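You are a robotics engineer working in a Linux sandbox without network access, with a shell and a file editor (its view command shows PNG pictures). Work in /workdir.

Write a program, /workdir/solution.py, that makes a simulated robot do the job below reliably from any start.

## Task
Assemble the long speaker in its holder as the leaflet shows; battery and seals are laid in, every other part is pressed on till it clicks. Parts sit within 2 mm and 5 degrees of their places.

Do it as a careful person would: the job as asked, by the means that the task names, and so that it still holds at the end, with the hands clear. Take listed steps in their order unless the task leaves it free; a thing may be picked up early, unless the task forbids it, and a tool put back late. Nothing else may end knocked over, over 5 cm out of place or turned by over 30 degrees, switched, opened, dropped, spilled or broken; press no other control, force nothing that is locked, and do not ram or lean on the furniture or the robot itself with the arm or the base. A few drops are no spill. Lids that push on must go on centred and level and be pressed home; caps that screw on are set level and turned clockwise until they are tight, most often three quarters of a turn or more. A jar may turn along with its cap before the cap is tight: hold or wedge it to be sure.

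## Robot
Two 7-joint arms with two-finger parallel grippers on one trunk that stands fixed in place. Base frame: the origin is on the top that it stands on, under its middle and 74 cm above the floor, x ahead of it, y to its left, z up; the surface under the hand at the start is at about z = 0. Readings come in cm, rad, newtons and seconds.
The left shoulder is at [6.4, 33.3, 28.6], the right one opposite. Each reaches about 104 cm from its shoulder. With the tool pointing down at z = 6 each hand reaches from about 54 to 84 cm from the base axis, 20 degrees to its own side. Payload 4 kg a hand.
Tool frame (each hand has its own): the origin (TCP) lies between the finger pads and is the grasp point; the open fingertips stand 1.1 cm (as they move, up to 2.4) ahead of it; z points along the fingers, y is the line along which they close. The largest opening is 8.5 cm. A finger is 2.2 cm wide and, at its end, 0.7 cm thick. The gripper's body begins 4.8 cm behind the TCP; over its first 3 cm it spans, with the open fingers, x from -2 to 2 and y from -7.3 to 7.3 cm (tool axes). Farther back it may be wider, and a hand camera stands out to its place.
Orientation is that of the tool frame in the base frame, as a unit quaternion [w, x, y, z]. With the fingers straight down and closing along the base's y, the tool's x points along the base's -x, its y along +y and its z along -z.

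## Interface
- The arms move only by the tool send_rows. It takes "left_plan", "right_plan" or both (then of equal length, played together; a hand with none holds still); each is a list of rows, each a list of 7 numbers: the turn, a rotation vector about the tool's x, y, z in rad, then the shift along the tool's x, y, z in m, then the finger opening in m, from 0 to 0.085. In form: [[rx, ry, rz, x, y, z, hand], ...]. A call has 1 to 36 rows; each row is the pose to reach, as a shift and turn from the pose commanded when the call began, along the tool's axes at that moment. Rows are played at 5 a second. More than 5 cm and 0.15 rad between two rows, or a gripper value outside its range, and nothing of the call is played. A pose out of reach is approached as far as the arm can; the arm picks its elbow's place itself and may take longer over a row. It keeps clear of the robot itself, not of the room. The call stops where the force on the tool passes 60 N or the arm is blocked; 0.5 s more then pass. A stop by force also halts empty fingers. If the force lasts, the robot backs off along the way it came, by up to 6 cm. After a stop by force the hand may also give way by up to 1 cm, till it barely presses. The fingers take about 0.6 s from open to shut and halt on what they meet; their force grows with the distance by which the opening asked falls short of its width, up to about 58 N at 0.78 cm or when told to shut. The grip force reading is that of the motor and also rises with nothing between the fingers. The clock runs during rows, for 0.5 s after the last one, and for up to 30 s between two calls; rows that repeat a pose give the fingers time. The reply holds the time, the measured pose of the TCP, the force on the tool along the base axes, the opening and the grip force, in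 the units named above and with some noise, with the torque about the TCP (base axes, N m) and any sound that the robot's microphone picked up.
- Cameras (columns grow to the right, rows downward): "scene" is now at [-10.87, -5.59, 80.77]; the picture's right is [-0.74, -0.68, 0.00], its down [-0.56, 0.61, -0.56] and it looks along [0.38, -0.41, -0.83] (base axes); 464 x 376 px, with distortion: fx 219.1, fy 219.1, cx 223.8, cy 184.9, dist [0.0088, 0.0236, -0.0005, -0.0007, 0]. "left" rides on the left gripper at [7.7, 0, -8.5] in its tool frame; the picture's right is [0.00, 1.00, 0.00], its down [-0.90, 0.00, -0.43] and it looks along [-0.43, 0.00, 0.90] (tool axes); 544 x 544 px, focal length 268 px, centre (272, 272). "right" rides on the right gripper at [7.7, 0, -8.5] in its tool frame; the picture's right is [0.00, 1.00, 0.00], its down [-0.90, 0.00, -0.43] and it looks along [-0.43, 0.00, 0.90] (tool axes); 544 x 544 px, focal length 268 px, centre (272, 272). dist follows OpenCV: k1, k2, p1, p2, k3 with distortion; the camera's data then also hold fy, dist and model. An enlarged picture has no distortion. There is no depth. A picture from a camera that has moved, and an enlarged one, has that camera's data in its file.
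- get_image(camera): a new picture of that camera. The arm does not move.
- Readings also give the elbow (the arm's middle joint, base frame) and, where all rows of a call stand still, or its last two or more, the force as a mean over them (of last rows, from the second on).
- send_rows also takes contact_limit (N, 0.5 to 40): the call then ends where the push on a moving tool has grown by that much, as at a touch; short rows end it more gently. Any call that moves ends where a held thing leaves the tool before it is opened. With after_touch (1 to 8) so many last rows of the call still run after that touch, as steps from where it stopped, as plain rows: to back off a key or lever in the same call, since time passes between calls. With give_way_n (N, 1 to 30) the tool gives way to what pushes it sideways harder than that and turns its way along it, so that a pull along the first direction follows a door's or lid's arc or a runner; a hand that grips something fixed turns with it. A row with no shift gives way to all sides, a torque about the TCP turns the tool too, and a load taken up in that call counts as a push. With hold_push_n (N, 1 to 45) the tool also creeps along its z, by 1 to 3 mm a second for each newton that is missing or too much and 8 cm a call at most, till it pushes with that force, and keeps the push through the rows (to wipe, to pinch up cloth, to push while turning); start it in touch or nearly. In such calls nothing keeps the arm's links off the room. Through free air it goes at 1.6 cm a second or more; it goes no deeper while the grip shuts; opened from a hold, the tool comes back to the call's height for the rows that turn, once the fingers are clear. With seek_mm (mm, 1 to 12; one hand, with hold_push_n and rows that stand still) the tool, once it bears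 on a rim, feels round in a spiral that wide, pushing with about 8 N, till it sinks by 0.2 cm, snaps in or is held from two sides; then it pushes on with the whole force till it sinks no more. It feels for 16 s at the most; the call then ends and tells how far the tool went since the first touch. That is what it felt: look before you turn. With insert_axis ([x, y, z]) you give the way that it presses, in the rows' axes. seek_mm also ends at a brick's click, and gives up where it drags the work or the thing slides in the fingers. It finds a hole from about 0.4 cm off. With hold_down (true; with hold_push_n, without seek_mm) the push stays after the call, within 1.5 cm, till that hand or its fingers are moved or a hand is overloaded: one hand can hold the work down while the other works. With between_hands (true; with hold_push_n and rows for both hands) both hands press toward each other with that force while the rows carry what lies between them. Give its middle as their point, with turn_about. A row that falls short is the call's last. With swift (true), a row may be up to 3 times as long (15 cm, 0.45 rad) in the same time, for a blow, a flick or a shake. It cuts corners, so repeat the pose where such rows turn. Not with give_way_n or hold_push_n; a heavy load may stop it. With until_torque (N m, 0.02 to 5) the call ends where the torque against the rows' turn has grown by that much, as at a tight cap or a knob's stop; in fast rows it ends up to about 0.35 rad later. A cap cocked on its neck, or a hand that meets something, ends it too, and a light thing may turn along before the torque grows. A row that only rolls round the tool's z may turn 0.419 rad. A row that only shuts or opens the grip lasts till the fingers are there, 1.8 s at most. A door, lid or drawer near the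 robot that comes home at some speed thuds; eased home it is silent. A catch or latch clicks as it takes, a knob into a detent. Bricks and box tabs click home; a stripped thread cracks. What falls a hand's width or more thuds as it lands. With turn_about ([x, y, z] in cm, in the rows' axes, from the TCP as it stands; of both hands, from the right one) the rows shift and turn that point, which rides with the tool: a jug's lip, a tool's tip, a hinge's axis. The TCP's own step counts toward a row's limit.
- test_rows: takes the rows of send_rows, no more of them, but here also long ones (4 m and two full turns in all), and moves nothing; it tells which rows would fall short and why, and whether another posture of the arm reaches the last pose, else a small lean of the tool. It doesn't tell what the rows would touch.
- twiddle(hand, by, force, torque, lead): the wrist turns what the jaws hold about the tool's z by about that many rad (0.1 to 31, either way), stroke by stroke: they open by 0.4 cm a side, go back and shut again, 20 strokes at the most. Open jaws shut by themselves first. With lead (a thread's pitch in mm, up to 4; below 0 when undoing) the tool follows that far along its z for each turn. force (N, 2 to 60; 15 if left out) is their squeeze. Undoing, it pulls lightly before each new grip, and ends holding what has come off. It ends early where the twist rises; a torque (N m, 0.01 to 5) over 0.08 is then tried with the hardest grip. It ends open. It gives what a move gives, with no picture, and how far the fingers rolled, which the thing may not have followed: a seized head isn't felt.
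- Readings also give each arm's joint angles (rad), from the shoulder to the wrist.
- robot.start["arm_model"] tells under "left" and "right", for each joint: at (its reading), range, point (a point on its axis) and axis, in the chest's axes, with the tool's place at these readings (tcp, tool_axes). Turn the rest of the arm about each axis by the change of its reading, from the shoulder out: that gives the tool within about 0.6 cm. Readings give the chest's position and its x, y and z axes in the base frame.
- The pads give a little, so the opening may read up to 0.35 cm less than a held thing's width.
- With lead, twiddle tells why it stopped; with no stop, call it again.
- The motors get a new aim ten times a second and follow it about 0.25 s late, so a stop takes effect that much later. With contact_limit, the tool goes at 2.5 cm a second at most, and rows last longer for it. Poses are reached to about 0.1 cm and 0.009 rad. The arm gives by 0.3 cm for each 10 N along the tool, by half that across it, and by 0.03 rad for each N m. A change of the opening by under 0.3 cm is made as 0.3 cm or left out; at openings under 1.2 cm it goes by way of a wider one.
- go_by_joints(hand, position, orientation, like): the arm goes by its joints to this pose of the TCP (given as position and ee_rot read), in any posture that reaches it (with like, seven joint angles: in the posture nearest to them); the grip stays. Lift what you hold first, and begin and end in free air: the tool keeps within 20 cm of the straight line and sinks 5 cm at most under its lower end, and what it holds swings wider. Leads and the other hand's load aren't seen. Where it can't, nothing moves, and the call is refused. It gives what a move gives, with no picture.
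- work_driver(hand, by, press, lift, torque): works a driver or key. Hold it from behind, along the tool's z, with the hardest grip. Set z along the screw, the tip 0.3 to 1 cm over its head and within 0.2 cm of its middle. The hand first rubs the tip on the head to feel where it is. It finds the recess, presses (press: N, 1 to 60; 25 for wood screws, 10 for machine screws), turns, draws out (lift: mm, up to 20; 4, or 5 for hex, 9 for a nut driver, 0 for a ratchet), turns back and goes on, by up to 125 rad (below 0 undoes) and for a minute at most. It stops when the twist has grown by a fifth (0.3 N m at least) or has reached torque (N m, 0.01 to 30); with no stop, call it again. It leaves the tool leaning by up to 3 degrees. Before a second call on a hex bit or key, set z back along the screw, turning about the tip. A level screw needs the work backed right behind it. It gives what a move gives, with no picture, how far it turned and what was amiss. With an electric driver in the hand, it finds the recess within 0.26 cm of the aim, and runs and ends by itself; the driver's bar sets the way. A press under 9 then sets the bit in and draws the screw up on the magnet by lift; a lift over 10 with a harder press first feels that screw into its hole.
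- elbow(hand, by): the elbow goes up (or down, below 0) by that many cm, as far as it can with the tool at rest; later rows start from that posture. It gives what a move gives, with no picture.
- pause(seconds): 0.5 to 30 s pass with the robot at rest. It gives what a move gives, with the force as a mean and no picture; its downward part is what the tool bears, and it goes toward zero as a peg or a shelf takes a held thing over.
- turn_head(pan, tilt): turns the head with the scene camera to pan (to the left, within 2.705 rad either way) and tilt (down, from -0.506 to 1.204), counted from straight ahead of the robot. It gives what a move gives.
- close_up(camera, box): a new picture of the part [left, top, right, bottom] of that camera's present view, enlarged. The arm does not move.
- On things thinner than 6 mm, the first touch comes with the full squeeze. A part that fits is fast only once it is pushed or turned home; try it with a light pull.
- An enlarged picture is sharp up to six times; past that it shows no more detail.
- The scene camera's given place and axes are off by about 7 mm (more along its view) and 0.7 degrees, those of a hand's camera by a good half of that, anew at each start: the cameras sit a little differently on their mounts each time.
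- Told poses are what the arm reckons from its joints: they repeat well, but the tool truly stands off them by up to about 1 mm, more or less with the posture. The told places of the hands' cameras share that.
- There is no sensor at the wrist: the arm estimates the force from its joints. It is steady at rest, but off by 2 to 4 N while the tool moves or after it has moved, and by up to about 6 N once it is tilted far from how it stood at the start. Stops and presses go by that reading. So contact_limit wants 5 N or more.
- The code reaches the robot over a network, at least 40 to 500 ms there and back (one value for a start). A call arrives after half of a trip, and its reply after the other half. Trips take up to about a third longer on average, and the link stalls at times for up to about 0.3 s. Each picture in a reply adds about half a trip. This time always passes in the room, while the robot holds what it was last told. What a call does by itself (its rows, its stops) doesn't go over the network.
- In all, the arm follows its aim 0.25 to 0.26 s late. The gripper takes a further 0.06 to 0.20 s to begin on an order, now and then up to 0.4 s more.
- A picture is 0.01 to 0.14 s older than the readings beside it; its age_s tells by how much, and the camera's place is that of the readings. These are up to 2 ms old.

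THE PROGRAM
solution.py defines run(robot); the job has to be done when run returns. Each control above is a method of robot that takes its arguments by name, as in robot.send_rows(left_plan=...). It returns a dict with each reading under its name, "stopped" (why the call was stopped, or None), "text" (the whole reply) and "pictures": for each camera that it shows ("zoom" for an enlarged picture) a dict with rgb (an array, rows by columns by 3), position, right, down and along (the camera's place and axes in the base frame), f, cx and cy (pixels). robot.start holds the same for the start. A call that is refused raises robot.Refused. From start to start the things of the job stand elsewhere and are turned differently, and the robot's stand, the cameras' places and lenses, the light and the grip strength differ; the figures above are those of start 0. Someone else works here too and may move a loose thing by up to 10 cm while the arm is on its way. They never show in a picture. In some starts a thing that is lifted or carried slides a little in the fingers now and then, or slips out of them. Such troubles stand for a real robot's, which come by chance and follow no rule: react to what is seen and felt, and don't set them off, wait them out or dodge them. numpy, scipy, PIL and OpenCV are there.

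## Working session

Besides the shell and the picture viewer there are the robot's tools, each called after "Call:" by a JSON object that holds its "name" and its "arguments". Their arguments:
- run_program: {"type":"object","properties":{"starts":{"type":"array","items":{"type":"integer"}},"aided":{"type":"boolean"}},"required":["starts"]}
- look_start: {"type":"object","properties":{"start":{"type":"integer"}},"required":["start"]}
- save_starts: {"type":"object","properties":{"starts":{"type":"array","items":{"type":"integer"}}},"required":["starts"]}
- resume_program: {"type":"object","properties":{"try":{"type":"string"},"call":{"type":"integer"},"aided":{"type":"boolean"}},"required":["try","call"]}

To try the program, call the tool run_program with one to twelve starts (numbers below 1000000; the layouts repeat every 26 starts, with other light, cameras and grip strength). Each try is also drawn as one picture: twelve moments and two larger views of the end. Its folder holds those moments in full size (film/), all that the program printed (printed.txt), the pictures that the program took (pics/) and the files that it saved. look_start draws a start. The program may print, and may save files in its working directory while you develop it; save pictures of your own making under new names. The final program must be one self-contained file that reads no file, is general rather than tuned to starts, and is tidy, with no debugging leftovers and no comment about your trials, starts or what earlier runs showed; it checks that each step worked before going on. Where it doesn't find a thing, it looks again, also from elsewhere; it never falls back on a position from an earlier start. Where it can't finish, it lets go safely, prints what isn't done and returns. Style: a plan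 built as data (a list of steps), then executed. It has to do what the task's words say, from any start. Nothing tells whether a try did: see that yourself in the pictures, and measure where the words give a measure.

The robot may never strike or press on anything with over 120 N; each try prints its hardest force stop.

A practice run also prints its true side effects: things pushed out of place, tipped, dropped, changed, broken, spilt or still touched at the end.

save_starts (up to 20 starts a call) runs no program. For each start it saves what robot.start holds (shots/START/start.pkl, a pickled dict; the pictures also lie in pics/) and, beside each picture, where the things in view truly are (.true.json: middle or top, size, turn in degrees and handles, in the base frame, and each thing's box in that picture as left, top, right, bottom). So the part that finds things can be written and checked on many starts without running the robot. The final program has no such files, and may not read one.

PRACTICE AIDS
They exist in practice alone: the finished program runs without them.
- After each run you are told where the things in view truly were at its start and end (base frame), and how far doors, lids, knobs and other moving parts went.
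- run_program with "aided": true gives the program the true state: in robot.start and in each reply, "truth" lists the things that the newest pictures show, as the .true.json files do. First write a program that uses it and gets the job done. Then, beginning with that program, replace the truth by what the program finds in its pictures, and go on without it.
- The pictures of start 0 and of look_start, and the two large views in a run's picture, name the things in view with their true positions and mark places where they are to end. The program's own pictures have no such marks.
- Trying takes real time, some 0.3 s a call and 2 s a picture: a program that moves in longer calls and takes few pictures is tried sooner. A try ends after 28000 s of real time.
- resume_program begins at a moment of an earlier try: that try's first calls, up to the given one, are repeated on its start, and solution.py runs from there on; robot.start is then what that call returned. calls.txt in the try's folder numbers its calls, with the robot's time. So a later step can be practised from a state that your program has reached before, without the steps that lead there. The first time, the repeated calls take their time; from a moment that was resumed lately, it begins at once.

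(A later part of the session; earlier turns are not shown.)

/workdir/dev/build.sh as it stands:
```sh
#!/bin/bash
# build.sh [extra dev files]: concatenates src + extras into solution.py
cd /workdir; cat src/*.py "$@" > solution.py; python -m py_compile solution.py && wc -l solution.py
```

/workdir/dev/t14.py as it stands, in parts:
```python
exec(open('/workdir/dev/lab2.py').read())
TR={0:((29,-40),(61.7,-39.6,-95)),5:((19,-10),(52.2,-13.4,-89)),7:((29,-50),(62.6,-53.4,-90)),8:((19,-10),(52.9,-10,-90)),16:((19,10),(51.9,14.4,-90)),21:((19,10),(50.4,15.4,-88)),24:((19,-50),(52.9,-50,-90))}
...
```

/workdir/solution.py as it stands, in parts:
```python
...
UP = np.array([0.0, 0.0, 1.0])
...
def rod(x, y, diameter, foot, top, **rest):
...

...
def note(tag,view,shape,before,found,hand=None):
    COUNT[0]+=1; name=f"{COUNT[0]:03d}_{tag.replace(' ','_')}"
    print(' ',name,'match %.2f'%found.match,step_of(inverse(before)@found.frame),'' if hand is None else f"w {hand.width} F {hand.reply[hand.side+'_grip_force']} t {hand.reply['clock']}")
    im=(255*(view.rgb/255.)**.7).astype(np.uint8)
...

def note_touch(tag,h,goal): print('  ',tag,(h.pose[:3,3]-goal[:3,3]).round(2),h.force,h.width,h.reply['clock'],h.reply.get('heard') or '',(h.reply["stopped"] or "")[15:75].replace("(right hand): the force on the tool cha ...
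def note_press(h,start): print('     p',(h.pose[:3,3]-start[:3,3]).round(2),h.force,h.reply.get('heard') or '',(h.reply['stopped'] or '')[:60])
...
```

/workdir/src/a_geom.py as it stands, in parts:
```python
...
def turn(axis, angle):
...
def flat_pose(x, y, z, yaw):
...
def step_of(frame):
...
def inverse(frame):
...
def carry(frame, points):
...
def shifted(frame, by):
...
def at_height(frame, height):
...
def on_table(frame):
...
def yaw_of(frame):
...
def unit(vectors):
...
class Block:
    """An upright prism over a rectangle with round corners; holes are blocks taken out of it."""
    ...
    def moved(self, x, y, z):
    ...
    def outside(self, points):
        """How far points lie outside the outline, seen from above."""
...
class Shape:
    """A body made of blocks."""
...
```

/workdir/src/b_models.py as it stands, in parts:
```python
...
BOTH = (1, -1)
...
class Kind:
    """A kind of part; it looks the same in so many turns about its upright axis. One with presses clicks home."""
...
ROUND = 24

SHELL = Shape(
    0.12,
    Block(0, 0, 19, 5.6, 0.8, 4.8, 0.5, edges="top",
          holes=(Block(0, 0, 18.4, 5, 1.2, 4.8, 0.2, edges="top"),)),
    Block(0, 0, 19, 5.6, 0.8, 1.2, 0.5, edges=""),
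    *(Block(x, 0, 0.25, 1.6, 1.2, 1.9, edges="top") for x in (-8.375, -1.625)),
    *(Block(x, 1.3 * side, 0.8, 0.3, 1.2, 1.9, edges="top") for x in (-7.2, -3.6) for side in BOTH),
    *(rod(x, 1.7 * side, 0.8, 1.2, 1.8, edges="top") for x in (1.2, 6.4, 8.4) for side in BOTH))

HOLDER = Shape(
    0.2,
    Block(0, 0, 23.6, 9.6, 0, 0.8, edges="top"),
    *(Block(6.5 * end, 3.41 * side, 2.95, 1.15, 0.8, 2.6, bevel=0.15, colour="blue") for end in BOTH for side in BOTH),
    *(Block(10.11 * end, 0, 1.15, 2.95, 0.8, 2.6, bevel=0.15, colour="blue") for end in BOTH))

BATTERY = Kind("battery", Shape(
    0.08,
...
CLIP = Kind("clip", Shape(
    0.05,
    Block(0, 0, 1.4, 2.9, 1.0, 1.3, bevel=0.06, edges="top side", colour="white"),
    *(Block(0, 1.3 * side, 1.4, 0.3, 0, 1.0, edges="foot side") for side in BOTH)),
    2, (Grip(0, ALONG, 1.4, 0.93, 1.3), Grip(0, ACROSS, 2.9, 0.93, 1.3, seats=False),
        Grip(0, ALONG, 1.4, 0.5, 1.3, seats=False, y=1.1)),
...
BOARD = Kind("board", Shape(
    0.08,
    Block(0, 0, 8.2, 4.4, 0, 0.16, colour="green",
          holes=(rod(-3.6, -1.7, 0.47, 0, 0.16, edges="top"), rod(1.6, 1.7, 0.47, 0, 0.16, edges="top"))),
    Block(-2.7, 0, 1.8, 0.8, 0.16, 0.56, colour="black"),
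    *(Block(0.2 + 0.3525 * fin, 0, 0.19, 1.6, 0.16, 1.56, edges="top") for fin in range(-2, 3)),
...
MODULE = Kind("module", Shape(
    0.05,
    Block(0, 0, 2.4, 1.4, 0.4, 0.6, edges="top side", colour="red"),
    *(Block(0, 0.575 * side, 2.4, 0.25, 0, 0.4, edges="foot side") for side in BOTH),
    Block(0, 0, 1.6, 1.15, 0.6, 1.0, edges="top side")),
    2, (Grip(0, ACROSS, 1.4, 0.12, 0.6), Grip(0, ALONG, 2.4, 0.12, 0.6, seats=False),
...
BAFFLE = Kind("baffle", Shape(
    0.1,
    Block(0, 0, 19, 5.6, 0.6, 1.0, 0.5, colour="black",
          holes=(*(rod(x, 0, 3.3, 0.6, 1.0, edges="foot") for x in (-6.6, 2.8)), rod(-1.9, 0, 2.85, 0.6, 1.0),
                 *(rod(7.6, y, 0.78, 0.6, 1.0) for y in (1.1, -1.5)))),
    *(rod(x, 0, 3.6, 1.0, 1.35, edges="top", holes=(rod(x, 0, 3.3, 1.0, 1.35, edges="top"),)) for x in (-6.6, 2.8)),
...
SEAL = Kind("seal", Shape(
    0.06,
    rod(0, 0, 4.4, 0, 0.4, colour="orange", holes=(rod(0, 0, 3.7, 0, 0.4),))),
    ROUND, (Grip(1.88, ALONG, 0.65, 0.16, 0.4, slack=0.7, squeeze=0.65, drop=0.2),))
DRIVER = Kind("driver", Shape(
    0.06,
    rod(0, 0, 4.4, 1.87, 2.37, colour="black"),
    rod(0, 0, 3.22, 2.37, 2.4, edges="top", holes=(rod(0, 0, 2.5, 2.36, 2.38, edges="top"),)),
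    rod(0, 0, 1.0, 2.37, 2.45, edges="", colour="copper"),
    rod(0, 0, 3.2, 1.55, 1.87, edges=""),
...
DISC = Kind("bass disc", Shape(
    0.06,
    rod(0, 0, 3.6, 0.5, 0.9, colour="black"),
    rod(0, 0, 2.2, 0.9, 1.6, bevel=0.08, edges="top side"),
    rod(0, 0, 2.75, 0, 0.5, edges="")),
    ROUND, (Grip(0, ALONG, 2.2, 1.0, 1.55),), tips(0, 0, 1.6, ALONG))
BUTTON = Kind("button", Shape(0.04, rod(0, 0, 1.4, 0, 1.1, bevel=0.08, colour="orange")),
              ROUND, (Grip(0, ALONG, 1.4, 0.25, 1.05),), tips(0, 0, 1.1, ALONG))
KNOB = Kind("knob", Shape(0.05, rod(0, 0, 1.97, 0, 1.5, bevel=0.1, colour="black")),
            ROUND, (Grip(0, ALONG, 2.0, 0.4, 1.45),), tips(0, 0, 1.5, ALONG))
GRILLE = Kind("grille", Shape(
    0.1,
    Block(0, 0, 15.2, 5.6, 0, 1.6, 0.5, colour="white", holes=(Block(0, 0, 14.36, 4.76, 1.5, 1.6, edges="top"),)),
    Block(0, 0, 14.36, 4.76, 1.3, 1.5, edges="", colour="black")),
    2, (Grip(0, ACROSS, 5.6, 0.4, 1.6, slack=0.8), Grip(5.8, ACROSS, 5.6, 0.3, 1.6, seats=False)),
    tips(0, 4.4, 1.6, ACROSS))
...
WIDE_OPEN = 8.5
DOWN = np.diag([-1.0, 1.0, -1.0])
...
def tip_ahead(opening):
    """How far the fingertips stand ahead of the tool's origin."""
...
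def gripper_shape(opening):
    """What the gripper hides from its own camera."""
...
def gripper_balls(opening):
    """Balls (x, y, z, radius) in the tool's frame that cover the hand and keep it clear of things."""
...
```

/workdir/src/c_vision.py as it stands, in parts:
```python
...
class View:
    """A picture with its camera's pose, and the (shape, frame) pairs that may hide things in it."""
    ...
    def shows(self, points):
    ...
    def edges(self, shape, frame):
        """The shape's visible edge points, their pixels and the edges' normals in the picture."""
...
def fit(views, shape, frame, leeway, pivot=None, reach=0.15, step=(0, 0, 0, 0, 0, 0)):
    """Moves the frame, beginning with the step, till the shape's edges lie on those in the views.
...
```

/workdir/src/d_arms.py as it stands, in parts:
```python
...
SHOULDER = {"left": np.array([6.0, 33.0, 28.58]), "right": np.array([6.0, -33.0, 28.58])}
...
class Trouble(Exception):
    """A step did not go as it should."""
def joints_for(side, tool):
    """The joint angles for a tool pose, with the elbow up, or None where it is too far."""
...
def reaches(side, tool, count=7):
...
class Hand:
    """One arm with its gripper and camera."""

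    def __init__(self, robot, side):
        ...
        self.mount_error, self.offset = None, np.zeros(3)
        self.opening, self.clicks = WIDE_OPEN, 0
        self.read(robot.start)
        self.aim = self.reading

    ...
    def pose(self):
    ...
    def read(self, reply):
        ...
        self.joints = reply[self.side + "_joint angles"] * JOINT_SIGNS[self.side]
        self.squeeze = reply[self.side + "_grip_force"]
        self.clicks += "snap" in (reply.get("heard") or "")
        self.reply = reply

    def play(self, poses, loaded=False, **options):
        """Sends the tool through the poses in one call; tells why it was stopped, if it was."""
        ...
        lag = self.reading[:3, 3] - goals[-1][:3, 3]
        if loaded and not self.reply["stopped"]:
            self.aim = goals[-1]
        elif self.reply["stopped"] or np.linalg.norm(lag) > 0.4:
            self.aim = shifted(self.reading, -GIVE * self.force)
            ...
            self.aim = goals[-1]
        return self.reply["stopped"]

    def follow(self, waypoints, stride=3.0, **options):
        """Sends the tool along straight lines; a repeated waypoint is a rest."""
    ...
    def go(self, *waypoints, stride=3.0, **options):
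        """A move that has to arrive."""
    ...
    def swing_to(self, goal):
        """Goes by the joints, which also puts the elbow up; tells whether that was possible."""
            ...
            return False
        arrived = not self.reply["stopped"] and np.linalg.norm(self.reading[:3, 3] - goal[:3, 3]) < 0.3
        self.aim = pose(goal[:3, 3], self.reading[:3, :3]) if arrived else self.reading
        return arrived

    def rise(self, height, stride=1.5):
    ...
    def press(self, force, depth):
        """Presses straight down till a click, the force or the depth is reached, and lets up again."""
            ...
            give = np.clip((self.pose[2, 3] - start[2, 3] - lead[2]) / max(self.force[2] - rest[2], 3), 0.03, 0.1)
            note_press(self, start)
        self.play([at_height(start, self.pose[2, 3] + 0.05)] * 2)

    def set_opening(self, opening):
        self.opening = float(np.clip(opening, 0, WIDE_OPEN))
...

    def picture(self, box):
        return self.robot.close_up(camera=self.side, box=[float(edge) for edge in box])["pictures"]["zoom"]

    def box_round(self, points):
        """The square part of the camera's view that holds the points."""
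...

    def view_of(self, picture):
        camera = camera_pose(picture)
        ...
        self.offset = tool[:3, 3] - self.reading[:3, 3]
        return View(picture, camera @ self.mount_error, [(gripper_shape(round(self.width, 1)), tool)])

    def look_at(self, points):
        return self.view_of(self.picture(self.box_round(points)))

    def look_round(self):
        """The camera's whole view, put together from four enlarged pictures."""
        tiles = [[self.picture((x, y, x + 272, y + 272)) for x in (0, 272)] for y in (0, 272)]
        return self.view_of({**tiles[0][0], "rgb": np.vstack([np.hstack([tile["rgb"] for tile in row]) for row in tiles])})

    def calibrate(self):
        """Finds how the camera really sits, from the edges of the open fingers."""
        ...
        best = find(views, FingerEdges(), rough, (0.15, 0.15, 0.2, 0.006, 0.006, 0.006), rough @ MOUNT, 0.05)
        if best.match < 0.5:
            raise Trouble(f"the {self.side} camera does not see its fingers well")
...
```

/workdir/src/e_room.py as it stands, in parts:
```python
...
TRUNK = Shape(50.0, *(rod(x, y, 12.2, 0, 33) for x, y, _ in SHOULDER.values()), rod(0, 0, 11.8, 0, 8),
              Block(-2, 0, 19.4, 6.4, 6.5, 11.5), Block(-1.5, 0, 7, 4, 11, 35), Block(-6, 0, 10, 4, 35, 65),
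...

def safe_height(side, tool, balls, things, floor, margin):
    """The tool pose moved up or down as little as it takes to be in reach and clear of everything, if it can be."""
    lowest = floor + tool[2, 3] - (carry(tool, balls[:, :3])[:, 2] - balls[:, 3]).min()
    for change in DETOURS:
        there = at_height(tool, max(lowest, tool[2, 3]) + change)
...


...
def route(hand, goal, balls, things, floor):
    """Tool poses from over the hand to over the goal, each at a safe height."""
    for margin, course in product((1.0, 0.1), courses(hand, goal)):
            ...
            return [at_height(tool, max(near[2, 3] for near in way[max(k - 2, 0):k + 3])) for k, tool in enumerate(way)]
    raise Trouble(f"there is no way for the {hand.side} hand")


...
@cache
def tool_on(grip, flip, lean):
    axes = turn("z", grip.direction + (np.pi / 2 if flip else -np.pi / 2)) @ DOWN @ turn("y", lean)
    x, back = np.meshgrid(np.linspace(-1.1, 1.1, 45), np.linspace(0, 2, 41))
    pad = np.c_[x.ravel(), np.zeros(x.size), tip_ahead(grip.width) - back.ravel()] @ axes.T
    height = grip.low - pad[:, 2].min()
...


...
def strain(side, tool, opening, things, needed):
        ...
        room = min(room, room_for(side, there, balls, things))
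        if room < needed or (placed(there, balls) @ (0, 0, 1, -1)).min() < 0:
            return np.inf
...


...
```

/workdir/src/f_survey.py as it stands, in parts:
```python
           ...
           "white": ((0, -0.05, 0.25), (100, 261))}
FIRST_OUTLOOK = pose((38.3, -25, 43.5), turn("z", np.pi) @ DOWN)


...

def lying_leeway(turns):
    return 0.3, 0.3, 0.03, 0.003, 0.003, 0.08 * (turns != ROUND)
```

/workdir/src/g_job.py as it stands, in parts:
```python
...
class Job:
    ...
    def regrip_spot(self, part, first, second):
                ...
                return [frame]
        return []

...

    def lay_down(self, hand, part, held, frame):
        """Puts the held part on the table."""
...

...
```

```bash
cd /workdir
python - <<'EOF'
def sub(f,a,b,n=1):
    s=open(f).read(); assert s.count(a)>=1,(f,a); open(f,'w').write(s.replace(a,b) if n==0 else s.replace(a,b,n))
f='src/d_arms.py'
sub(f,'''    """One arm with its gripper and camera."""
''','''    """One arm with its gripper and camera; held is the pose, in the tool's frame, of the part that it holds."""
''')
sub(f,'''        self.opening, self.clicks = WIDE_OPEN, 0
''','''        self.opening, self.clicks = WIDE_OPEN, 0
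        self.part, self.held = None, None
''')
sub(f,'''        self.squeeze = reply[self.side + "_grip_force"]
        self.clicks += "snap" in (reply.get("heard") or "")
        self.reply = reply
''','''        self.stopped = reply["stopped"]
        self.listen(reply)

    def listen(self, reply):
        self.clicks += "snap" in (reply.get("heard") or "")

    def feel_part(self):
        """Keeps track of the held part, and notices its loss."""
        if self.part:
            self.part.frame = self.pose @ self.held
            if self.width < self.opening + 0.12 or "left the tool" in (self.stopped or ""):
                self.part = None
                raise Trouble("it is not between the fingers")
''')
sub(f,'''        if loaded and not self.reply["stopped"]:''','''        if loaded and not self.stopped:''')
sub(f,'''        elif self.reply["stopped"] or np''','''        elif self.stopped or np''')
sub(f,'''        return self.reply["stopped"]
''','''        self.feel_part()
        return self.stopped
''')
sub(f,'''        arrived = not self.reply["stopped"] and''','''        arrived = not self.stopped and''')
sub(f,'''else self.reading
        return arrived''','''else self.reading
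        self.feel_part()
        return arrived''')
sub(f,'''            note_press(self, start)
''','')
sub(f,'''        return self.robot.close_up(camera=self.side, box=[float(edge) for edge in box])["pictures"]["zoom"]
''','''        reply = self.robot.close_up(camera=self.side, box=[float(edge) for edge in box])
        self.listen(reply)
        return reply["pictures"]["zoom"]
''')
sub(f,'''    def view_of(self, picture):''','''    def view_of(self, picture, things):''')
sub(f,'''[(gripper_shape(round(self.width, 1)), tool)])''','''[(gripper_shape(round(self.width, 1)), tool), *things])''')
sub(f,'''    def look_at(self, points):
        return self.view_of(self.picture(self.box_round(points)))
''','''    def look_at(self, shape, frame, margin, things=()):
        """An enlarged view of a shape and of a margin round it."""
        points = carry(frame, shape.corners + margin * np.sign(shape.corners - shape.middle) * (1, 1, 0))
        return self.view_of(self.picture(self.box_round(points)), things)
''')
sub(f,'''    def look_round(self):''','''    def look_round(self, things):''')
sub(f,'''        return self.view_of({**tiles[0][0], "rgb": np.vstack([np.hstack([tile["rgb"] for tile in row]) for row in tiles])})
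''','''        whole = np.vstack([np.hstack([tile["rgb"] for tile in row]) for row in tiles])
        return self.view_of({**tiles[0][0], "rgb": whole}, things)
''')
sub(f,"best.match < 0.5","best.match < 0.6")
f='src/e_room.py'
sub(f,'''def safe_height(side, tool, balls, things, floor, margin):
    """The tool pose moved up or down as little as it takes to be in reach and clear of everything, if it can be."""
    lowest = floor + tool[2, 3] - (carry(tool, balls[:, :3])[:, 2] - balls[:, 3]).min()
''','''def bottom(tool, balls):
    return (placed(tool, balls) @ (0, 0, 1, -1)).min()


def lifted(side, tool, balls, things, floor):
    """The tool pose raised till the hand is over the floor, or as far towards that as there is room."""
    needed = min(room_for(side, tool, balls, things), 1.0) - 0.2
    while bottom(tool, balls) < floor:
        higher = shifted(tool, 1.5 * UP)
        if not reaches(side, higher, 6) or room_for(side, higher, balls, things) < needed:
            break
        tool = higher
    return tool


def safe_height(side, tool, balls, things, floor, margin):
    """The tool pose moved up or down as little as it takes to be in reach and clear of everything, if it can be."""
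    lowest = floor + tool[2, 3] - bottom(tool, balls)
''')
sub(f,'''    """Tool poses from over the hand to over the goal, each at a safe height."""''','''    """Tool poses from over the hand to over the goal, each at a safe height; none where there is no way."""''')
sub(f,'''    raise Trouble(f"there is no way for the {hand.side} hand")''','''    return []''')
sub(f,'''(placed(there, balls) @ (0, 0, 1, -1)).min() < 0''','''bottom(there, balls) < 0''')
f='src/b_models.py'
sub(f,'''SHELL = Shape(
    0.12,
    Block(0, 0, 19, 5.6, 0.8, 4.8, 0.5, edges="top",
          holes=(Block(0, 0, 18.4, 5, 1.2, 4.8, 0.2, edges="top"),)),
    Block(0, 0, 19, 5.6, 0.8, 1.2, 0.5, edges=""),
    *(Block(x, 0, 0.25, 1.6, 1.2, 1.9, edges="top") for x in (-8.375, -1.625)),
    *(Block(x, 1.3 * side, 0.8, 0.3, 1.2, 1.9, edges="top") for x in (-7.2, -3.6) for side in BOTH),
    *(rod(x, 1.7 * side, 0.8, 1.2, 1.8, edges="top") for x in (1.2, 6.4, 8.4) for side in BOTH))
''','''FITTINGS = Shape(
    0.08,
    *(Block(x, 0, 0.25, 1.6, 1.2, 1.9, edges="top") for x in (-8.375, -1.625)),
    *(Block(x, 1.3 * side, 0.8, 0.3, 1.2, 1.9, edges="top") for x in (-7.2, -3.6) for side in BOTH),
    *(rod(x, 1.7 * side, 0.8, 1.2, 1.8, edges="top") for x in (1.2, 6.4, 8.4) for side in BOTH))

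SHELL = Shape(
    0.12,
    Block(0, 0, 19, 5.6, 0.8, 4.8, 0.5, edges="top", holes=(Block(0, 0, 18.4, 5, 1.2, 4.8, 0.2, edges="top"),)),
    Block(0, 0, 19, 5.6, 0.8, 1.2, 0.5, edges=""),
    *FITTINGS.blocks)
''')
sub(f,'''BATTERY = Kind(''','''SHELL_IN_HOLDER = Shape(0.15, *SHELL.blocks, *HOLDER.blocks)

BATTERY = Kind(''')
f='src/f_survey.py'
sub(f,'''FIRST_OUTLOOK = pose((38.3, -25, 43.5), turn("z", np.pi) @ DOWN)
''','''FIRST_OUTLOOKS = [(side, pose((38.3, y, 43.5), turn("z", np.pi) @ DOWN))
                  for side, y in (("right", -25), ("right", -10), ("left", 10), ("right", -35))]
SEARCH_ORDER = GRILLE, BAFFLE, BOARD, BATTERY, SEAL, DRIVER, DISC, MODULE, BUTTON, KNOB, CLIP
''')
sub(f,'''def lying_leeway(turns):
    return 0.3, 0.3, 0.03, 0.003, 0.003, 0.08 * (turns != ROUND)
''','''def lying_leeway(turns):
    return 0.3, 0.3, 0.03, 0.003, 0.003, 0.08 * (turns != ROUND)


def lattice(xs, ys, height):
    return np.array([(x, y, height) for x in xs for y in ys], float)
''')
EOF
cat > src/g_scene.py <<'EOF'


# ---------------------------------------------------------------- the plan

@dataclass(frozen=True)
class Step:
    """A part and its seat (x, y, z of its underside) in the shell's frame.

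    Once it is less than entry over the seat it is past every edge that could catch it.
    """
    name: str
    kind: Kind
    seat: tuple
    entry: float
    free_along: bool = False


PLAN = [
    Step("battery", BATTERY, (-5.0, 0, 1.2), 0.35),
    Step("battery clip", CLIP, (-3.6, 0, 1.9), 0.5, free_along=True),
    Step("board", BOARD, (4.8, 0, 1.8), 0.35),
    Step("module", MODULE, (2.1, 0, 1.96), 0.27, free_along=True),
    Step("baffle", BAFFLE, (0, 0, 4.23), 0.35),
    Step("first seal", SEAL, (-6.6, 0, 5.23), 0.18),
    Step("second seal", SEAL, (2.8, 0, 5.23), 0.18),
    Step("first driver", DRIVER, (-6.6, 0, 3.78), 0.45),
    Step("second driver", DRIVER, (2.8, 0, 3.78), 0.45),
    Step("bass disc", DISC, (-1.9, 0, 4.73), 0.3),
    Step("button", BUTTON, (7.6, -1.5, 5.35), 0.4),
    Step("knob", KNOB, (7.6, 1.1, 5.35), 0.4),
    Step("grille", GRILLE, (-1.9, 0, 5.23), 0.35),
]


@cache
def assembly(steps):
    """The shell with the parts of these steps in their seats."""
    return Shape(0.1, *SHELL.blocks, *(block.moved(*step.seat) for step in steps for block in step.kind.shape.blocks))


# ---------------------------------------------------------------- what lies where

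REGRIP_COST = 5.0
APPROACH = 0.7


@dataclass(eq=False)
class Part:
    kind: Kind
    frame: np.ndarray


class Scene:
    """The furniture, the shell with the steps done so far, and the loose parts that have been seen."""

    def __init__(self):
        self.furniture = [(TRUNK, np.eye(4))]
        self.bench, self.shell = None, None
        self.loose, self.done = [], ()

    def things(self, without=None):
        built = [] if self.shell is None else [(assembly(self.done), self.shell), (HOLDER, self.shell)]
        return self.furniture + built + [(part.kind.shape, part.frame) for part in self.loose if part is not without]

    def missing(self, kind):
        return sum(step.kind is kind for step in PLAN[len(self.done):]) > sum(part.kind is kind for part in self.loose)

    def over_shell(self, frame):
        return SHELL.box.outside(carry(inverse(self.shell), frame[:3, 3])) < 0.5

    def table_spots(self):
        """Places on the table where a part might lie."""
        spots = carry(self.bench, lattice(range(-30, 58, 3), range(-33, 41, 3), 0.5))
        fixed = [*self.furniture, (HOLDER, self.shell)]
        return spots[[clearance(np.array([[*spot, 0]]), fixed) > 0.2 for spot in spots]]

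    def free_spots(self, part):
        """Frames on the table where the part can lie with room round it, the nearest first."""
        reach = np.linalg.norm(part.kind.shape.high[:2])
        places = carry(self.bench, lattice(range(-24, 41, 4), range(-24, 21, 4), 0))
        places = [place for place in places if clearance(np.array([[*place, reach]]), self.things(part)) > 2.5]
        places.sort(key=lambda place: np.linalg.norm(place - [part.frame[:3, 3], self.shell[:3, 3]], axis=1).sum())
        yaws = np.arange(0, 2 * np.pi / part.kind.turns, np.pi / 6)
        return [flat_pose(*place, yaw) for place in places for yaw in yaws]

    def spot_for(self, part, *holds):
        """A frame on the table where the first hold can lay the part down and the others can take it up."""
        things = self.things(part)
        for spot in self.free_spots(part):
            frames = twins(part.kind, spot)
            if all(best_twin(hold, frames, hold.grip.width + 1.0, things, 0.8)[0] < 1 for hold in holds):
                return best_twin(holds[0], frames, holds[0].grip.width + 1.0, things, 0.8)[1]
        return None

    def pick_strain(self, hold, part):
        return best_twin(hold, twins(part.kind, part.frame), hold.grip.width + APPROACH, self.things(part), 0.1)

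    def seat_strain(self, hold, step, part=None):
        frames = twins(step.kind, self.shell @ pose(step.seat + hold.grip.drop * UP))[:1 if hold.grip.slide else None]
        return best_twin(hold, frames, hold.grip.width + hold.grip.slack, self.things(part), -0.03)
EOF
cat > src/h_job.py <<'EOF'


# ---------------------------------------------------------------- doing the job

ATTEMPTS = 7
LOOKS = 6


class Search:
    """Tells where the way into a seat most likely is, given the places where the part caught."""

    def __init__(self, free_along):
        self.spots = np.stack(np.meshgrid(*[np.linspace(-0.4, 0.4, 81)] * 2), axis=-1).reshape(-1, 2)
        self.odds = np.exp(-(self.spots ** 2).sum(1) / (2 * 0.1 ** 2))
        self.window = np.array([np.inf if free_along else 0.055, 0.055])
        self.hops_left = 12 if free_along else 30

    def next_after(self, missed):
        self.hops_left -= 1
        if self.hops_left < 0:
            raise Trouble("it does not go in")
        self.odds *= 1 - 0.95 * np.exp(-(((self.spots - missed) / self.window) ** 4).sum(1))
        return self.spots[self.odds.argmax()]


class Job:
    def __init__(self, robot):
        self.scene = Scene()
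        self.hands = {side: Hand(robot, side) for side in SHOULDER}
        self.hand = None
        self.hold, self.failed_holds = None, []
        self.spots, self.unseen = None, None

    # -- moving about

    def travel(self, hand, goal):
        """Takes the hand to the goal: an empty one high and by the joints, a full one along a low line."""
        balls, things = gripper_balls(round(hand.width, 1)), self.scene.things(hand.part)
        if hand.part:
            balls = np.vstack([balls, placed(hand.held, balls_of(hand.part.kind.shape))])
        far = np.abs(joints_for(hand.side, goal) - hand.joints).max() > 0.35
        if far and not hand.part and self.swing(hand, goal, balls, things):
            return
        way = route(hand, goal, balls, things, 26 if self.scene.shell is None else 3)
        if way:
            hand.go(way[0], *way, way[-1], goal)
        elif not self.swing(hand, goal, balls, things):
            raise Trouble(f"there is no way for the {hand.side} hand")

    @staticmethod
    def swing(hand, goal, balls, things):
        start, end = (lifted(hand.side, tool, balls, things, 12) for tool in (hand.pose, goal))
        if start[2, 3] > hand.pose[2, 3] or abs(hand.opening - hand.width) > 1:
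            hand.go(start)
        if not hand.swing_to(end):
            return False
        hand.go(goal)
        return True

    def park(self, hand):
        """Folds the arm up, turned away from the other one as far as the room allows."""
        outward = np.sign(SHOULDER[hand.side][1])
        for swing in outward * np.arange(1.3, -0.3, -0.15):
            tool = pose(SHOULDER[hand.side] + turn("z", swing) @ (27, 0, 10), turn("z", swing + np.pi) @ DOWN)
            if room_for(hand.side, tool, gripper_balls(WIDE_OPEN), self.scene.things()) >= 3:
                return self.travel(hand, tool)

    def bring(self, side, opening, goal):
        """Brings the empty hand of that side to the goal, with the other one out of its way."""
        hand = self.hands[side]
        if self.hand is not hand:
            self.park(self.hands["left" if side == "right" else "right"])
            self.hand = hand
        if hand.mount_error is None:
            hand.calibrate()
        hand.opening = opening
        self.travel(hand, goal)
        return hand

    # -- finding things

    def find_workplace(self):
        """Finds the shell in its holder and the leaflet behind it, then the parts."""
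        scene = self.scene
        for side, tool in FIRST_OUTLOOKS:
            view = self.bring(side, WIDE_OPEN, tool).look_round(scene.things())
            spots = lattice(range(6, 61, 3), range(-75, 46, 3), 0.5)
            for seen in sightings(view, SHELL_IN_HOLDER, 2, spots[view.shows(spots)], scene.things())[:2]:
                if self.confirm_workplace(view, seen.frame):
                    self.spots = scene.table_spots()
                    self.unseen = np.ones(len(self.spots))
                    return self.take_stock(view)
        raise Trouble("the holder and the leaflet are not to be seen")

    def confirm_workplace(self, overview, frame):
        scene = self.scene
        view = self.hand.look_at(SHELL_IN_HOLDER, frame, 1, scene.things())
        holder = find([view], SHELL_IN_HOLDER, frame, (0.3, 0.3, 0.03, 0.002, 0.002, 0.02))
        ways_round = [on_table(holder.frame) @ flat_pose(0, 0, 0, yaw) for yaw in (0, np.pi)]
        bench = max(ways_round, key=lambda way: way[0, 1])
        foot = bench @ pose((0, 23, 0))
        leaflet = find([overview], LEAFLET, leaflet_frame(foot), (3, 1.5, 0.01, 0.002, 0.002, 0.05), foot, 0.3)
        if min(holder.match, leaflet.match) < 0.5:
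            return False
        view.hiders.append((Shape(9.0, SHELL.blocks[0]), bench))
        scene.shell = max(ways_round, key=lambda way: fit([view], FITTINGS, way, (0.1, 0.1, 0.03, 0, 0, 0.005)).match)
        scene.bench = bench
        scene.furniture += [(SURROUNDINGS, bench), (LEAFLET, leaflet.frame)]
        return True

    def survey(self, at_least=0):
        """Looks over the table from one place after another till no part is missing."""
        for look in range(LOOKS):
            if look >= at_least and not any(map(self.scene.missing, SEARCH_ORDER)):
                return
            things, balls = self.scene.things(), gripper_balls(WIDE_OPEN)
            free = [(side, tool) for side, tool in outlooks()
                    if reaches(side, tool) and room_for(side, tool, balls, things) >= 3]
            worth = [in_sight(tool, self.spots, things) @ self.unseen * (1 if side == self.hand.side else 0.7)
                     for side, tool in free]
            side, tool = free[np.argmax(worth)]
            self.take_stock(self.bring(side, WIDE_OPEN, tool).look_round(()))

    def take_stock(self, view):
        """Forgets the parts that are gone from the view, and adds the missing ones that it shows."""
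        scene, gripper = self.scene, view.hiders[:1]
        for part in [part for part in scene.loose if not scene.over_shell(part.frame)]:
            shape, view.hiders = part.kind.shape, gripper + scene.things(part)
            if (view.shows(carry(part.frame, shape.corners)).all()
                    and fit([view], shape, part.frame, lying_leeway(part.kind.turns)).match < 0.35):
                scene.loose.remove(part)
        for kind in filter(scene.missing, SEARCH_ORDER):
            view.hiders = gripper + scene.things()
            for seen in sightings(view, kind.shape, kind.turns, self.spots[view.shows(self.spots)], scene.things())[:4]:
                if seen.match > 0.35 and scene.missing(kind):
                    self.confirm_part(kind, seen.frame)
        self.unseen *= 1 - 0.9 * in_sight(self.hand.pose, self.spots, scene.things())

    def confirm_part(self, kind, frame):
        things = self.scene.things()
        if any(gap(part.frame, frame) < 1.5 for part in self.scene.loose):
            return
        view = self.hand.look_at(kind.shape, frame, 1.5, things)
        yaws = (0, np.pi) if kind.turns == 1 else (0,)
        fits = [find([view], kind.shape, frame @ flat_pose(0, 0, 0, yaw), lying_leeway(kind.turns)) for yaw in yaws]
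        best = max(fits, key=lambda found: found.match)
        if best.match > 0.5 and colours_fit(view, kind.shape, best.frame):
            self.scene.loose.append(Part(kind, on_table(best.frame)))

    def sight_shell(self, step, part):
        """The shell's frame near the step's seat, as the working hand sees it."""
        scene = self.scene
        view = self.hand.look_at(SHELL, scene.shell, 0, [(part.kind.shape, part.frame)])
        leeway = 0.12, 0.12, 0.05, 0.002, 0.002, 0.005
        found = find([view], assembly(scene.done), scene.shell, leeway, scene.shell @ pose(step.seat))
        if found.match < 0.4:
            raise Trouble("the shell is not to be seen")
        return found.frame

    # -- choosing holds

    def ranked(self, grips, strain_of):
        """The feasible holds with their costs, the cheapest first."""
        costs = {hold: hold.cost + strain_of(hold)[0] + 0.5 * (hold.side != self.hand.side)
                 + 3 * sum(map(hold.resembles, self.failed_holds)) for hold in holds_of(grips)}
        return {hold: costs[hold] for hold in sorted(costs, key=costs.get) if costs[hold] < np.inf}

    def choose(self, step):
        """The handiest part for the step, the hold to pick it with, and where to regrip it if that is better."""
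        scene, ways = self.scene, []
        parts = [part for part in scene.loose if part.kind is step.kind]
        for part in [part for part in parts if scene.over_shell(part.frame)] or parts:
            seating = self.ranked([grip for grip in step.kind.grips if grip.seats],
                                  lambda hold: scene.seat_strain(hold, step, part))
            picking = self.ranked(step.kind.grips, lambda hold: scene.pick_strain(hold, part))
            ways += [(seating[hold] + picking[hold], part, hold, None) for hold in seating if hold in picking]
            pairs = [(picking[first] + 2 * seating[second] + REGRIP_COST, first, second)
                     for first in list(picking)[:3] for second in list(seating)[:2]]
            for cost, first, second in sorted(pairs, key=lambda pair: pair[0]):
                if all(cost < way[0] for way in ways) and (spot := scene.spot_for(part, first, second)) is not None:
                    ways.append((cost, part, first, spot))
        if not ways:
            raise Trouble("no hand can take it from where it lies" if parts else "it is not to be found")
        return min(ways, key=lambda way: way[0])[1:]

    # -- handling parts

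    def take(self, part, hold):
        """Picks the part up."""
        scene, shape, grip = self.scene, part.kind.shape, hold.grip
        self.hold, part.frame = hold, scene.pick_strain(hold, part)[1]
        hand = self.bring(hold.side, min(grip.width + 2.5, WIDE_OPEN), shifted(part.frame @ hold.tool, HOVER * UP))
        view = hand.look_at(shape, part.frame, 1.0, [(assembly(scene.done), scene.shell)])
        found = find([view], shape, part.frame, lying_leeway(part.kind.turns))
        if found.match < 0.4:
            scene.loose.remove(part)
            raise Trouble("it is no longer where it was")
        part.frame = found.frame if scene.over_shell(found.frame) else on_table(found.frame)
        tool = part.frame @ hold.tool
        if strain(hand.side, tool, grip.width + APPROACH, scene.things(part), -0.15) == np.inf:
            raise Trouble("there is no room for the fingers")
        hand.opening = grip.width + APPROACH
        hand.go(shifted(tool, (shape.high[2] - grip.low + 0.5) * UP), contact_limit=15)
        hand.go(tool, stride=0.4, contact_limit=10)
        hand.set_opening(grip.width - grip.squeeze)
        hand.part, hand.held = part, inverse(hand.pose) @ part.frame
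        hand.rise(1.5)
        self.sight_held()

    def sight_held(self):
        """Finds how the part really lies in the hand."""
        hand, part = self.hand, self.hand.part
        view = hand.look_at(part.kind.shape, part.frame, 0.6)
        leeway = 0.12, 0.03, 0.08, 0.01, 0.04, 0.02
        found = find([view], part.kind.shape, part.frame, leeway, hand.pose @ pose((0, 0, tip_ahead(hand.width) - 0.3)))
        if found.match < 0.35:
            raise Trouble("it does not lie in the hand as it should")
        part.frame, hand.held = found.frame, inverse(hand.pose) @ found.frame

    def lay_down(self, spot):
        """Puts the held part on the table."""
        hand, part = self.hand, self.hand.part
        goal = spot @ inverse(hand.held)
        self.travel(hand, shifted(goal, 2.5 * UP))
        hand.go(shifted(goal, 0.9 * UP), stride=0.6, contact_limit=10)
        hand.follow([shifted(goal, -0.4 * UP)], 0.15, contact_limit=6)
        hand.part, part.frame = None, on_table(part.frame)
        hand.set_opening(hand.width + 1.0)
        hand.rise(HOVER)

    def fetch(self, step):
        """Takes a part for the step, in a hold that can seat it."""
        for _ in range(3):
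            part, hold, spot = self.choose(step)
            self.take(part, hold)
            if spot is None:
                return part
            self.lay_down(spot)
        raise Trouble("no hold suits it")

    def aim_at_seat(self, step):
        """Brings the held part over its seat; gives the shell's frame and the tool pose that seats the part."""
        hand, scene, part = self.hand, self.scene, self.hand.part
        seat = inverse(scene.shell) @ scene.seat_strain(self.hold, step, part)[1]
        height = max(assembly(scene.done).high[2] - step.seat[2], 0) + 1.2
        self.travel(hand, shifted(scene.shell @ seat, height * UP) @ inverse(hand.held))
        self.sight_held()
        opening, things = self.hold.grip.width + self.hold.grip.slack, scene.things(part)
        if strain(hand.side, scene.shell @ seat @ inverse(hand.held), opening, things, -0.15) == np.inf:
            raise Trouble("it has slid in the fingers")
        shell = self.sight_shell(step, part)
        return shell, shell @ seat @ inverse(hand.held)

    def lower(self, step, goal):
        """Lowers the held part to its seat, feeling for the way in where it catches."""
        hand, axes = self.hand, self.scene.shell[:3, :2]
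        search, hop = Search(step.free_along), np.zeros(3)
        hand.go(at_height(goal, hand.pose[2, 3]), stride=1)
        hand.follow([shifted(goal, 2.2 * UP)], 0.8, contact_limit=8)
        while True:
            hand.follow([shifted(goal, hop - 0.25 * UP)], 0.15, contact_limit=6)
            caught = hand.pose[2, 3] - goal[2, 3]
            if caught < step.entry:
                return
            while hand.pose[2, 3] - goal[2, 3] > caught - 0.15:
                missed = (hand.pose[:3, 3] - goal[:3, 3]) * (1, 1, 0)
                hand.aim = shifted(hand.aim, 0.6 * (missed - hop))
                hop = axes @ search.next_after(missed @ axes)
                over, aside = (shifted(goal, place + (caught + 0.15) * UP) for place in (missed, hop))
                hand.play([over, over, aside, aside, *[shifted(aside, -0.45 * UP)] * 2], loaded=True)

    def ring_on(self, goal):
        """Lowers a ring till a finger meets the collar, and circles so that it slips over it."""
        hand = self.hand
        hand.go(at_height(goal, hand.pose[2, 3]), stride=1)
        hand.go(shifted(goal, 0.4 * UP), stride=0.4)
        hand.follow([shifted(goal, -0.2 * UP)], 0.1, contact_limit=5)
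        centre = at_height(goal, hand.pose[2, 3] + 0.03)
        hand.play([shifted(centre, turn("z", 0.7 * k) @ (0.03 + 0.006 * k, 0, 0)) for k in range(20)] + [centre] * 2)

    def let_go(self):
        hand, grip = self.hand, self.hold.grip
        hand.part = None
        hand.set_opening(grip.width + grip.slack + 0.1 * (grip.slide > 0))
        if grip.slide:
            hand.follow([shifted(hand.pose, self.scene.shell[:3, 0] * grip.slide)], 0.25)
            hand.set_opening(grip.width - 0.6)
        hand.follow([shifted(hand.pose, 4 * UP)], 0.5)

    def press_home(self, step, part, shell):
        """Presses the part with the fingertips."""
        seats, things = twins(step.kind, shell @ pose(step.seat)), self.scene.things(part)
        choices = self.ranked(step.kind.presses, lambda hold: best_twin(hold, seats, hold.grip.width, things, 0.05))
        if not choices:
            raise Trouble("no hand can press it")
        hold = next(iter(choices))
        tool = best_twin(hold, seats, hold.grip.width, things, 0.05)[1] @ hold.tool
        hand = self.bring(hold.side, hold.grip.width, shifted(tool, HOVER * UP))
        hand.go(shifted(tool, 1.2 * UP), stride=1, contact_limit=10)
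        hand.follow([shifted(tool, -0.3 * UP)], 0.15, contact_limit=6)
        hand.press(52, 0.8)
        hand.follow([shifted(hand.pose, UP)], 0.5)
        hand.rise(HOVER - 1)

    def check_seated(self, step, part):
        """Makes sure by sight that the part lies in its seat."""
        hand, shape = self.hand, step.kind.shape
        hand.set_opening(WIDE_OPEN)
        seat = self.sight_shell(step, part) @ pose(step.seat)
        view = hand.look_at(shape, seat, 0.8, [(assembly(self.scene.done), self.scene.shell)])
        found = find([view], shape, seat, (0.12, 0.12, 0.1, 0.04, 0.04, 0.03 * (step.kind.turns != ROUND)))
        if found.match < 0.35:
            self.scene.loose.remove(part)
            raise Trouble("it is not at its seat")
        part.frame, error = found.frame, step_of(inverse(seat) @ found.frame)
        if np.linalg.norm(error[:2]) > 0.17 or error[2] > 0.17 or np.linalg.norm(error[3:]) > 0.07:
            raise Trouble("it lies askew")

    def clicks(self):
        return sum(hand.clicks for hand in self.hands.values())

    def install(self, step):
        """Takes a part to its seat and makes sure that it is home."""
        part = self.fetch(step)
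        shell, goal = self.aim_at_seat(step)
        clicks = self.clicks()
        if self.hold.grip.drop:
            self.ring_on(goal)
        else:
            self.lower(step, goal)
        if step.kind.presses:
            self.hand.press(13, self.hand.pose[2, 3] - goal[2, 3] + 0.15)
        self.let_go()
        if not step.kind.presses:
            self.check_seated(step, part)
        for _ in range(3):
            if step.kind.presses and self.clicks() == clicks:
                self.press_home(step, part, shell)
        if step.kind.presses and self.clicks() == clicks:
            raise Trouble("it does not click")
        self.scene.loose.remove(part)
        self.scene.done += (step,)

    def free_hand(self):
        """Backs the hand off, and lays down what it holds."""
        hand = self.hand
        if not hand.part:
            hand.set_opening(max(hand.opening, hand.width + 0.3))
        hand.follow([shifted(hand.pose, HOVER * UP)], 0.5, contact_limit=20)
        if hand.part:
            spot = self.scene.spot_for(hand.part, self.hold)
            if spot is None:
                raise Trouble("there is no place to lay it down")
            self.lay_down(spot)

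    def recover(self):
        """Empties the hand and looks again at what lies round the place of the trouble."""
        self.failed_holds.append(self.hold)
        distances = np.linalg.norm(self.spots[:, :2] - self.hand.pose[:2, 3], axis=1)
        self.unseen = 0.03 + np.exp(-(distances / 12) ** 2)
        self.free_hand()
        self.survey(at_least=1)

    def perform(self, step):
        self.failed_holds = []
        for attempt in range(ATTEMPTS):
            try:
                if attempt:
                    self.recover()
                return self.install(step)
            except Trouble as trouble:
                print(f"{step.name}: {trouble}")
        raise Trouble(f"the {step.name} could not be put in")


def run(robot):
    job = Job(robot)
    try:
        job.find_workplace()
        job.survey()
        for step in PLAN:
            job.perform(step)
    except Trouble as trouble:
        print(f"Stopped: {trouble}")
    try:
        job.free_hand()
        job.park(job.hand)
    except Trouble as trouble:
        print(f"While drawing back: {trouble}")
    undone = [step.name for step in PLAN[len(job.scene.done):]]
    print(f"Not done: {', '.join(undone)}." if undone else "The speaker is assembled.")
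EOF
rm src/g_job.py
python - <<'EOF'
def sub(f,a,b,n=1):
    s=open(f).read(); assert s.count(a)>=1,(f,a); open(f,'w').write(s.replace(a,b) if n==0 else s.replace(a,b,n))
sub('/workdir/src/e_room.py','''

@cache
def tool_on(''','''
    def resembles(self, other):
        return other is not None and replace(self, lean=other.lean) == other and abs(self.lean - other.lean) < 0.1


@cache
def tool_on(''')
EOF
cat > dev/dbg.py <<'EOF'

import pickle, time, os, sys, traceback
from PIL import Image
np.set_printoptions(precision=3,suppress=True,linewidth=200)
COUNT=[0]; LOG=[None]; NCALL=[0]; LAST=[{}]; T0=time.time(); JOB=[None]
def log(*a):
    if LOG[0] is None: LOG[0]=open('log.txt','a',buffering=1)
    print(f'[{NCALL[0]}]',*a,file=LOG[0])
def shape_name(s):
    for k in SEARCH_ORDER:
        if k.shape is s: return k.name.replace(' ','_')
    return {id(LEAFLET):'leaflet',id(SHELL_IN_HOLDER):'holder'}.get(id(s),'fingers' if isinstance(s,FingerEdges) else 'shell')
def keep(name,view,**kw):
    pickle.dump(dict(png=cv2.imencode('.png',view.rgb)[1],camera=view.camera,f=view.focal,c=view.centre+.5,tool=view.hiders[0][1] if view.hiders else None,
        width=-1 if not view.hiders else round(2*(view.hiders[0][0].blocks[0].y-.35),1),**kw),open(name+'.pkl','wb'))
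def state(job):
    s=job.scene
    return dict(loose=[(p.kind.name,p.frame) for p in s.loose],done=len(s.done),shell=s.shell,bench=s.bench,leaf=[f for sh,f in s.furniture if sh is LEAFLET],
      hands={k:(h.mount_error,h.offset,h.opening) for k,h in job.hands.items()},working=job.hand.side if job.hand else None)
_find=find
def find(views,shape,frame,leeway,pivot=None,grain=.06):
    found=_find(views,shape,frame,leeway,pivot,grain); tag=sys._getframe(1).f_code.co_name
    if tag=='<listcomp>': tag=sys._getframe(2).f_code.co_name
    COUNT[0]+=1; name=f"{COUNT[0]:03d}_{tag}_{shape_name(shape)}"; view=views[0]
    log('FIND',name,'match %.2f'%found.match,step_of(inverse(frame)@found.frame),'at',found.frame[:3,3].round(2),round(np.degrees(yaw_of(found.frame))))
    im=(255*(view.rgb/255.)**.7).astype(np.uint8)
    for u in view.edges(shape,found.frame)[1]: cv2.circle(im,(int(u[0]*16),int(u[1]*16)),10,(255,0,255),-1,cv2.LINE_AA,4)
    Image.fromarray(im).save(name+'.jpg',quality=85)
    keep(name,view,before=frame,frame=found.frame,leeway=leeway,pivot=pivot,state=state(JOB[0]),match=found.match)
    return found
_sightings=sightings
def sightings(view,shape,turns,spots,things):
    r=_sightings(view,shape,turns,spots,things); log('  seen',shape_name(shape),[(round(f.match,2),*f.frame[:2,3].round(1).tolist()) for f in r]); return r
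_round=Hand.look_round
def look_round(self,things):
    v=_round(self,things); COUNT[0]+=1; name=f'{COUNT[0]:03d}_round'; keep(name,v,state=state(JOB[0])); Image.fromarray(v.rgb).save(name+'.jpg',quality=85); log('ROUND',name,self.side,self.pose[:3,3].round()); return v
Hand.look_round=look_round
_read=Hand.read
def read(self,reply):
    _read(self,reply); f=sys._getframe(1); names=[]
    while f and len(names)<5:
        if f.f_code.co_name not in('play','g','<listcomp>'): names.append(f.f_code.co_name)
        f=f.f_back
    who=[n for n in names if n not in('follow','go','set_opening','rise','wrapped')]
    log('  ',self.side[0],names[0],who[0] if who else '',self.pose[:3,3].round(2),'F',self.force.round(0),'w',self.width,'g',reply[self.side+'_grip_force'],'t',reply['clock'],reply.get('heard') or '',(self.stopped or '').replace('the force on the tool changed by as much as was','')[:110])
Hand.read=read
def wrap(name,show):
    f=getattr(Job,name)
    def wrapped(self,*a,**k):
        log(name.upper(),show(self,*a,**k))
        try: return f(self,*a,**k)
        except Trouble as e:
            if name in('install','recover'): log('TROUBLE',e)
            raise
    setattr(Job,name,wrapped)
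def save(job,step):
    pickle.dump(state(job),open(f'state_{NCALL[0]}.pkl','wb')); return step.name+f' real {time.time()-T0:.0f}'
wrap('perform',save); wrap('install',lambda j,s:s.name); wrap('recover',lambda j:'')
wrap('take',lambda j,p,h:f'{p.kind.name} {p.frame[:2,3].round(1)} {h.side} lean {np.degrees(h.lean):.0f} flip {h.flip} grip {p.kind.grips.index(h.grip)}')
wrap('lay_down',lambda j,s:s[:2,3].round(1)); wrap('lower',lambda j,s,g:g[:3,3].round(2)); wrap('ring_on',lambda j,g:g[:3,3].round(2))
_init=Job.__init__
def init(self,robot): _init(self,robot); JOB[0]=self
Job.__init__=init
class Counted:
    def __init__(s,r): s.r=r; s.start=r.start; s.Refused=r.Refused
    def __getattr__(s,k):
        f=getattr(s.r,k)
        def g(**kw):
            NCALL[0]+=1
            try: r=f(**kw)
            except s.Refused as e: log('REFUSED',k,str(e)[:200]); raise
            if k=='close_up' and r.get('heard'): log('   heard',r['heard'])
            return r
        return g
KINDS={k.name:k for k in SEARCH_ORDER}
def load_state(job,d):
    s=job.scene; s.loose=[Part(KINDS[k],f) for k,f in d['loose']]; s.done=tuple(PLAN[:d['done']]); s.shell=d['shell']; s.bench=d['bench']
    s.furniture+=[(SURROUNDINGS,s.bench)]+[(LEAFLET,f) for f in d['leaf']]; job.hand=job.hands[d['working']]
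    for k,v in d['hands'].items(): h=job.hands[k]; h.mount_error,h.offset,h.opening=v
    job.spots=s.table_spots(); job.unseen=np.ones(len(job.spots))
RESUME=None
_run=run
def run(robot):
    if RESUME:
        NCALL[0]=int(RESUME.split('_')[-1][:-4]); Job.find_workplace=lambda job: load_state(job,pickle.load(open(RESUME,'rb')))
        _p=Job.perform; Job.perform=lambda job,step: None if step in job.scene.done else _p(job,step)
    try: _run(Counted(robot))
    except Exception: print(traceback.format_exc()[-900:])
    print('real',round(time.time()-T0),'calls',NCALL[0])
EOF
cat > dev/lab2.py <<'EOF'
import sys,pickle,glob,json,os,time
sys.path.insert(0,'/workdir/dev')
for _f in sorted(glob.glob('/workdir/src/*.py')): exec(compile(open(_f).read(),_f,'exec'))
from PIL import Image
from mont import mont
np.set_printoptions(precision=3,suppress=True,linewidth=200)
KINDS={k.name:k for k in SEARCH_ORDER}
def load(f): return pickle.load(open(f,'rb'))
def overlay(v,objs,name,gamma=.7,scale=1):
    im=(255*(v.rgb/255.)**gamma).astype(np.uint8); im=cv2.resize(im,None,fx=scale,fy=scale,interpolation=cv2.INTER_CUBIC)
    for sh,T in objs:
        for u in (v.edges(sh,T)[1]+.5)*scale-.5: cv2.circle(im,(int(u[0]*16),int(u[1]*16)),12,(255,0,255),-1,cv2.LINE_AA,4)
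    Image.fromarray(im).save(name); return name
def kept(f):
    d=load(f); rgb=d['rgb'] if 'rgb' in d else cv2.imdecode(d['png'],1)
    v=View(dict(rgb=rgb,f=d['f'],cx=d['c'][0],cy=d['c'][1]),d['camera'],[(gripper_shape(round(d.get('width',8.5),1)),d['tool'])] if d.get('tool') is not None else []); v.d=d; return v
def scene_of(d):
    s=Scene(); s.loose=[Part(KINDS[k],f) for k,f in d['loose']]; s.done=tuple(PLAN[:d['done']]); s.shell=d['shell']; s.bench=d['bench']
    if s.bench is not None: s.furniture+=[(SURROUNDINGS,s.bench)]+[(LEAFLET,f) for f in d['leaf']]
    return s
def ray(v,u): return v.camera[:3,:3]@np.r_[(np.array(u)-v.centre)/v.focal,1]
def ground(v,u,z=0): r=ray(v,u); return v.eye+r*(z-v.eye[2])/r[2]
def tri(*vu):
    A=0;b=0
    for v,u in vu: r=unit(ray(v,u)); M=np.eye(3)-np.outer(r,r); A=A+M; b=b+M@v.eye
    return np.linalg.solve(A,b)
EOF
dev/build.sh dev/dbg.py; python -c "import pyflakes" 2>&1
```

```text
1600 solution.py
Traceback (most recent call last):
  File "<string>", line 1, in <module>
    import pyflakes
ModuleNotFoundError: No module named 'pyflakes'
```

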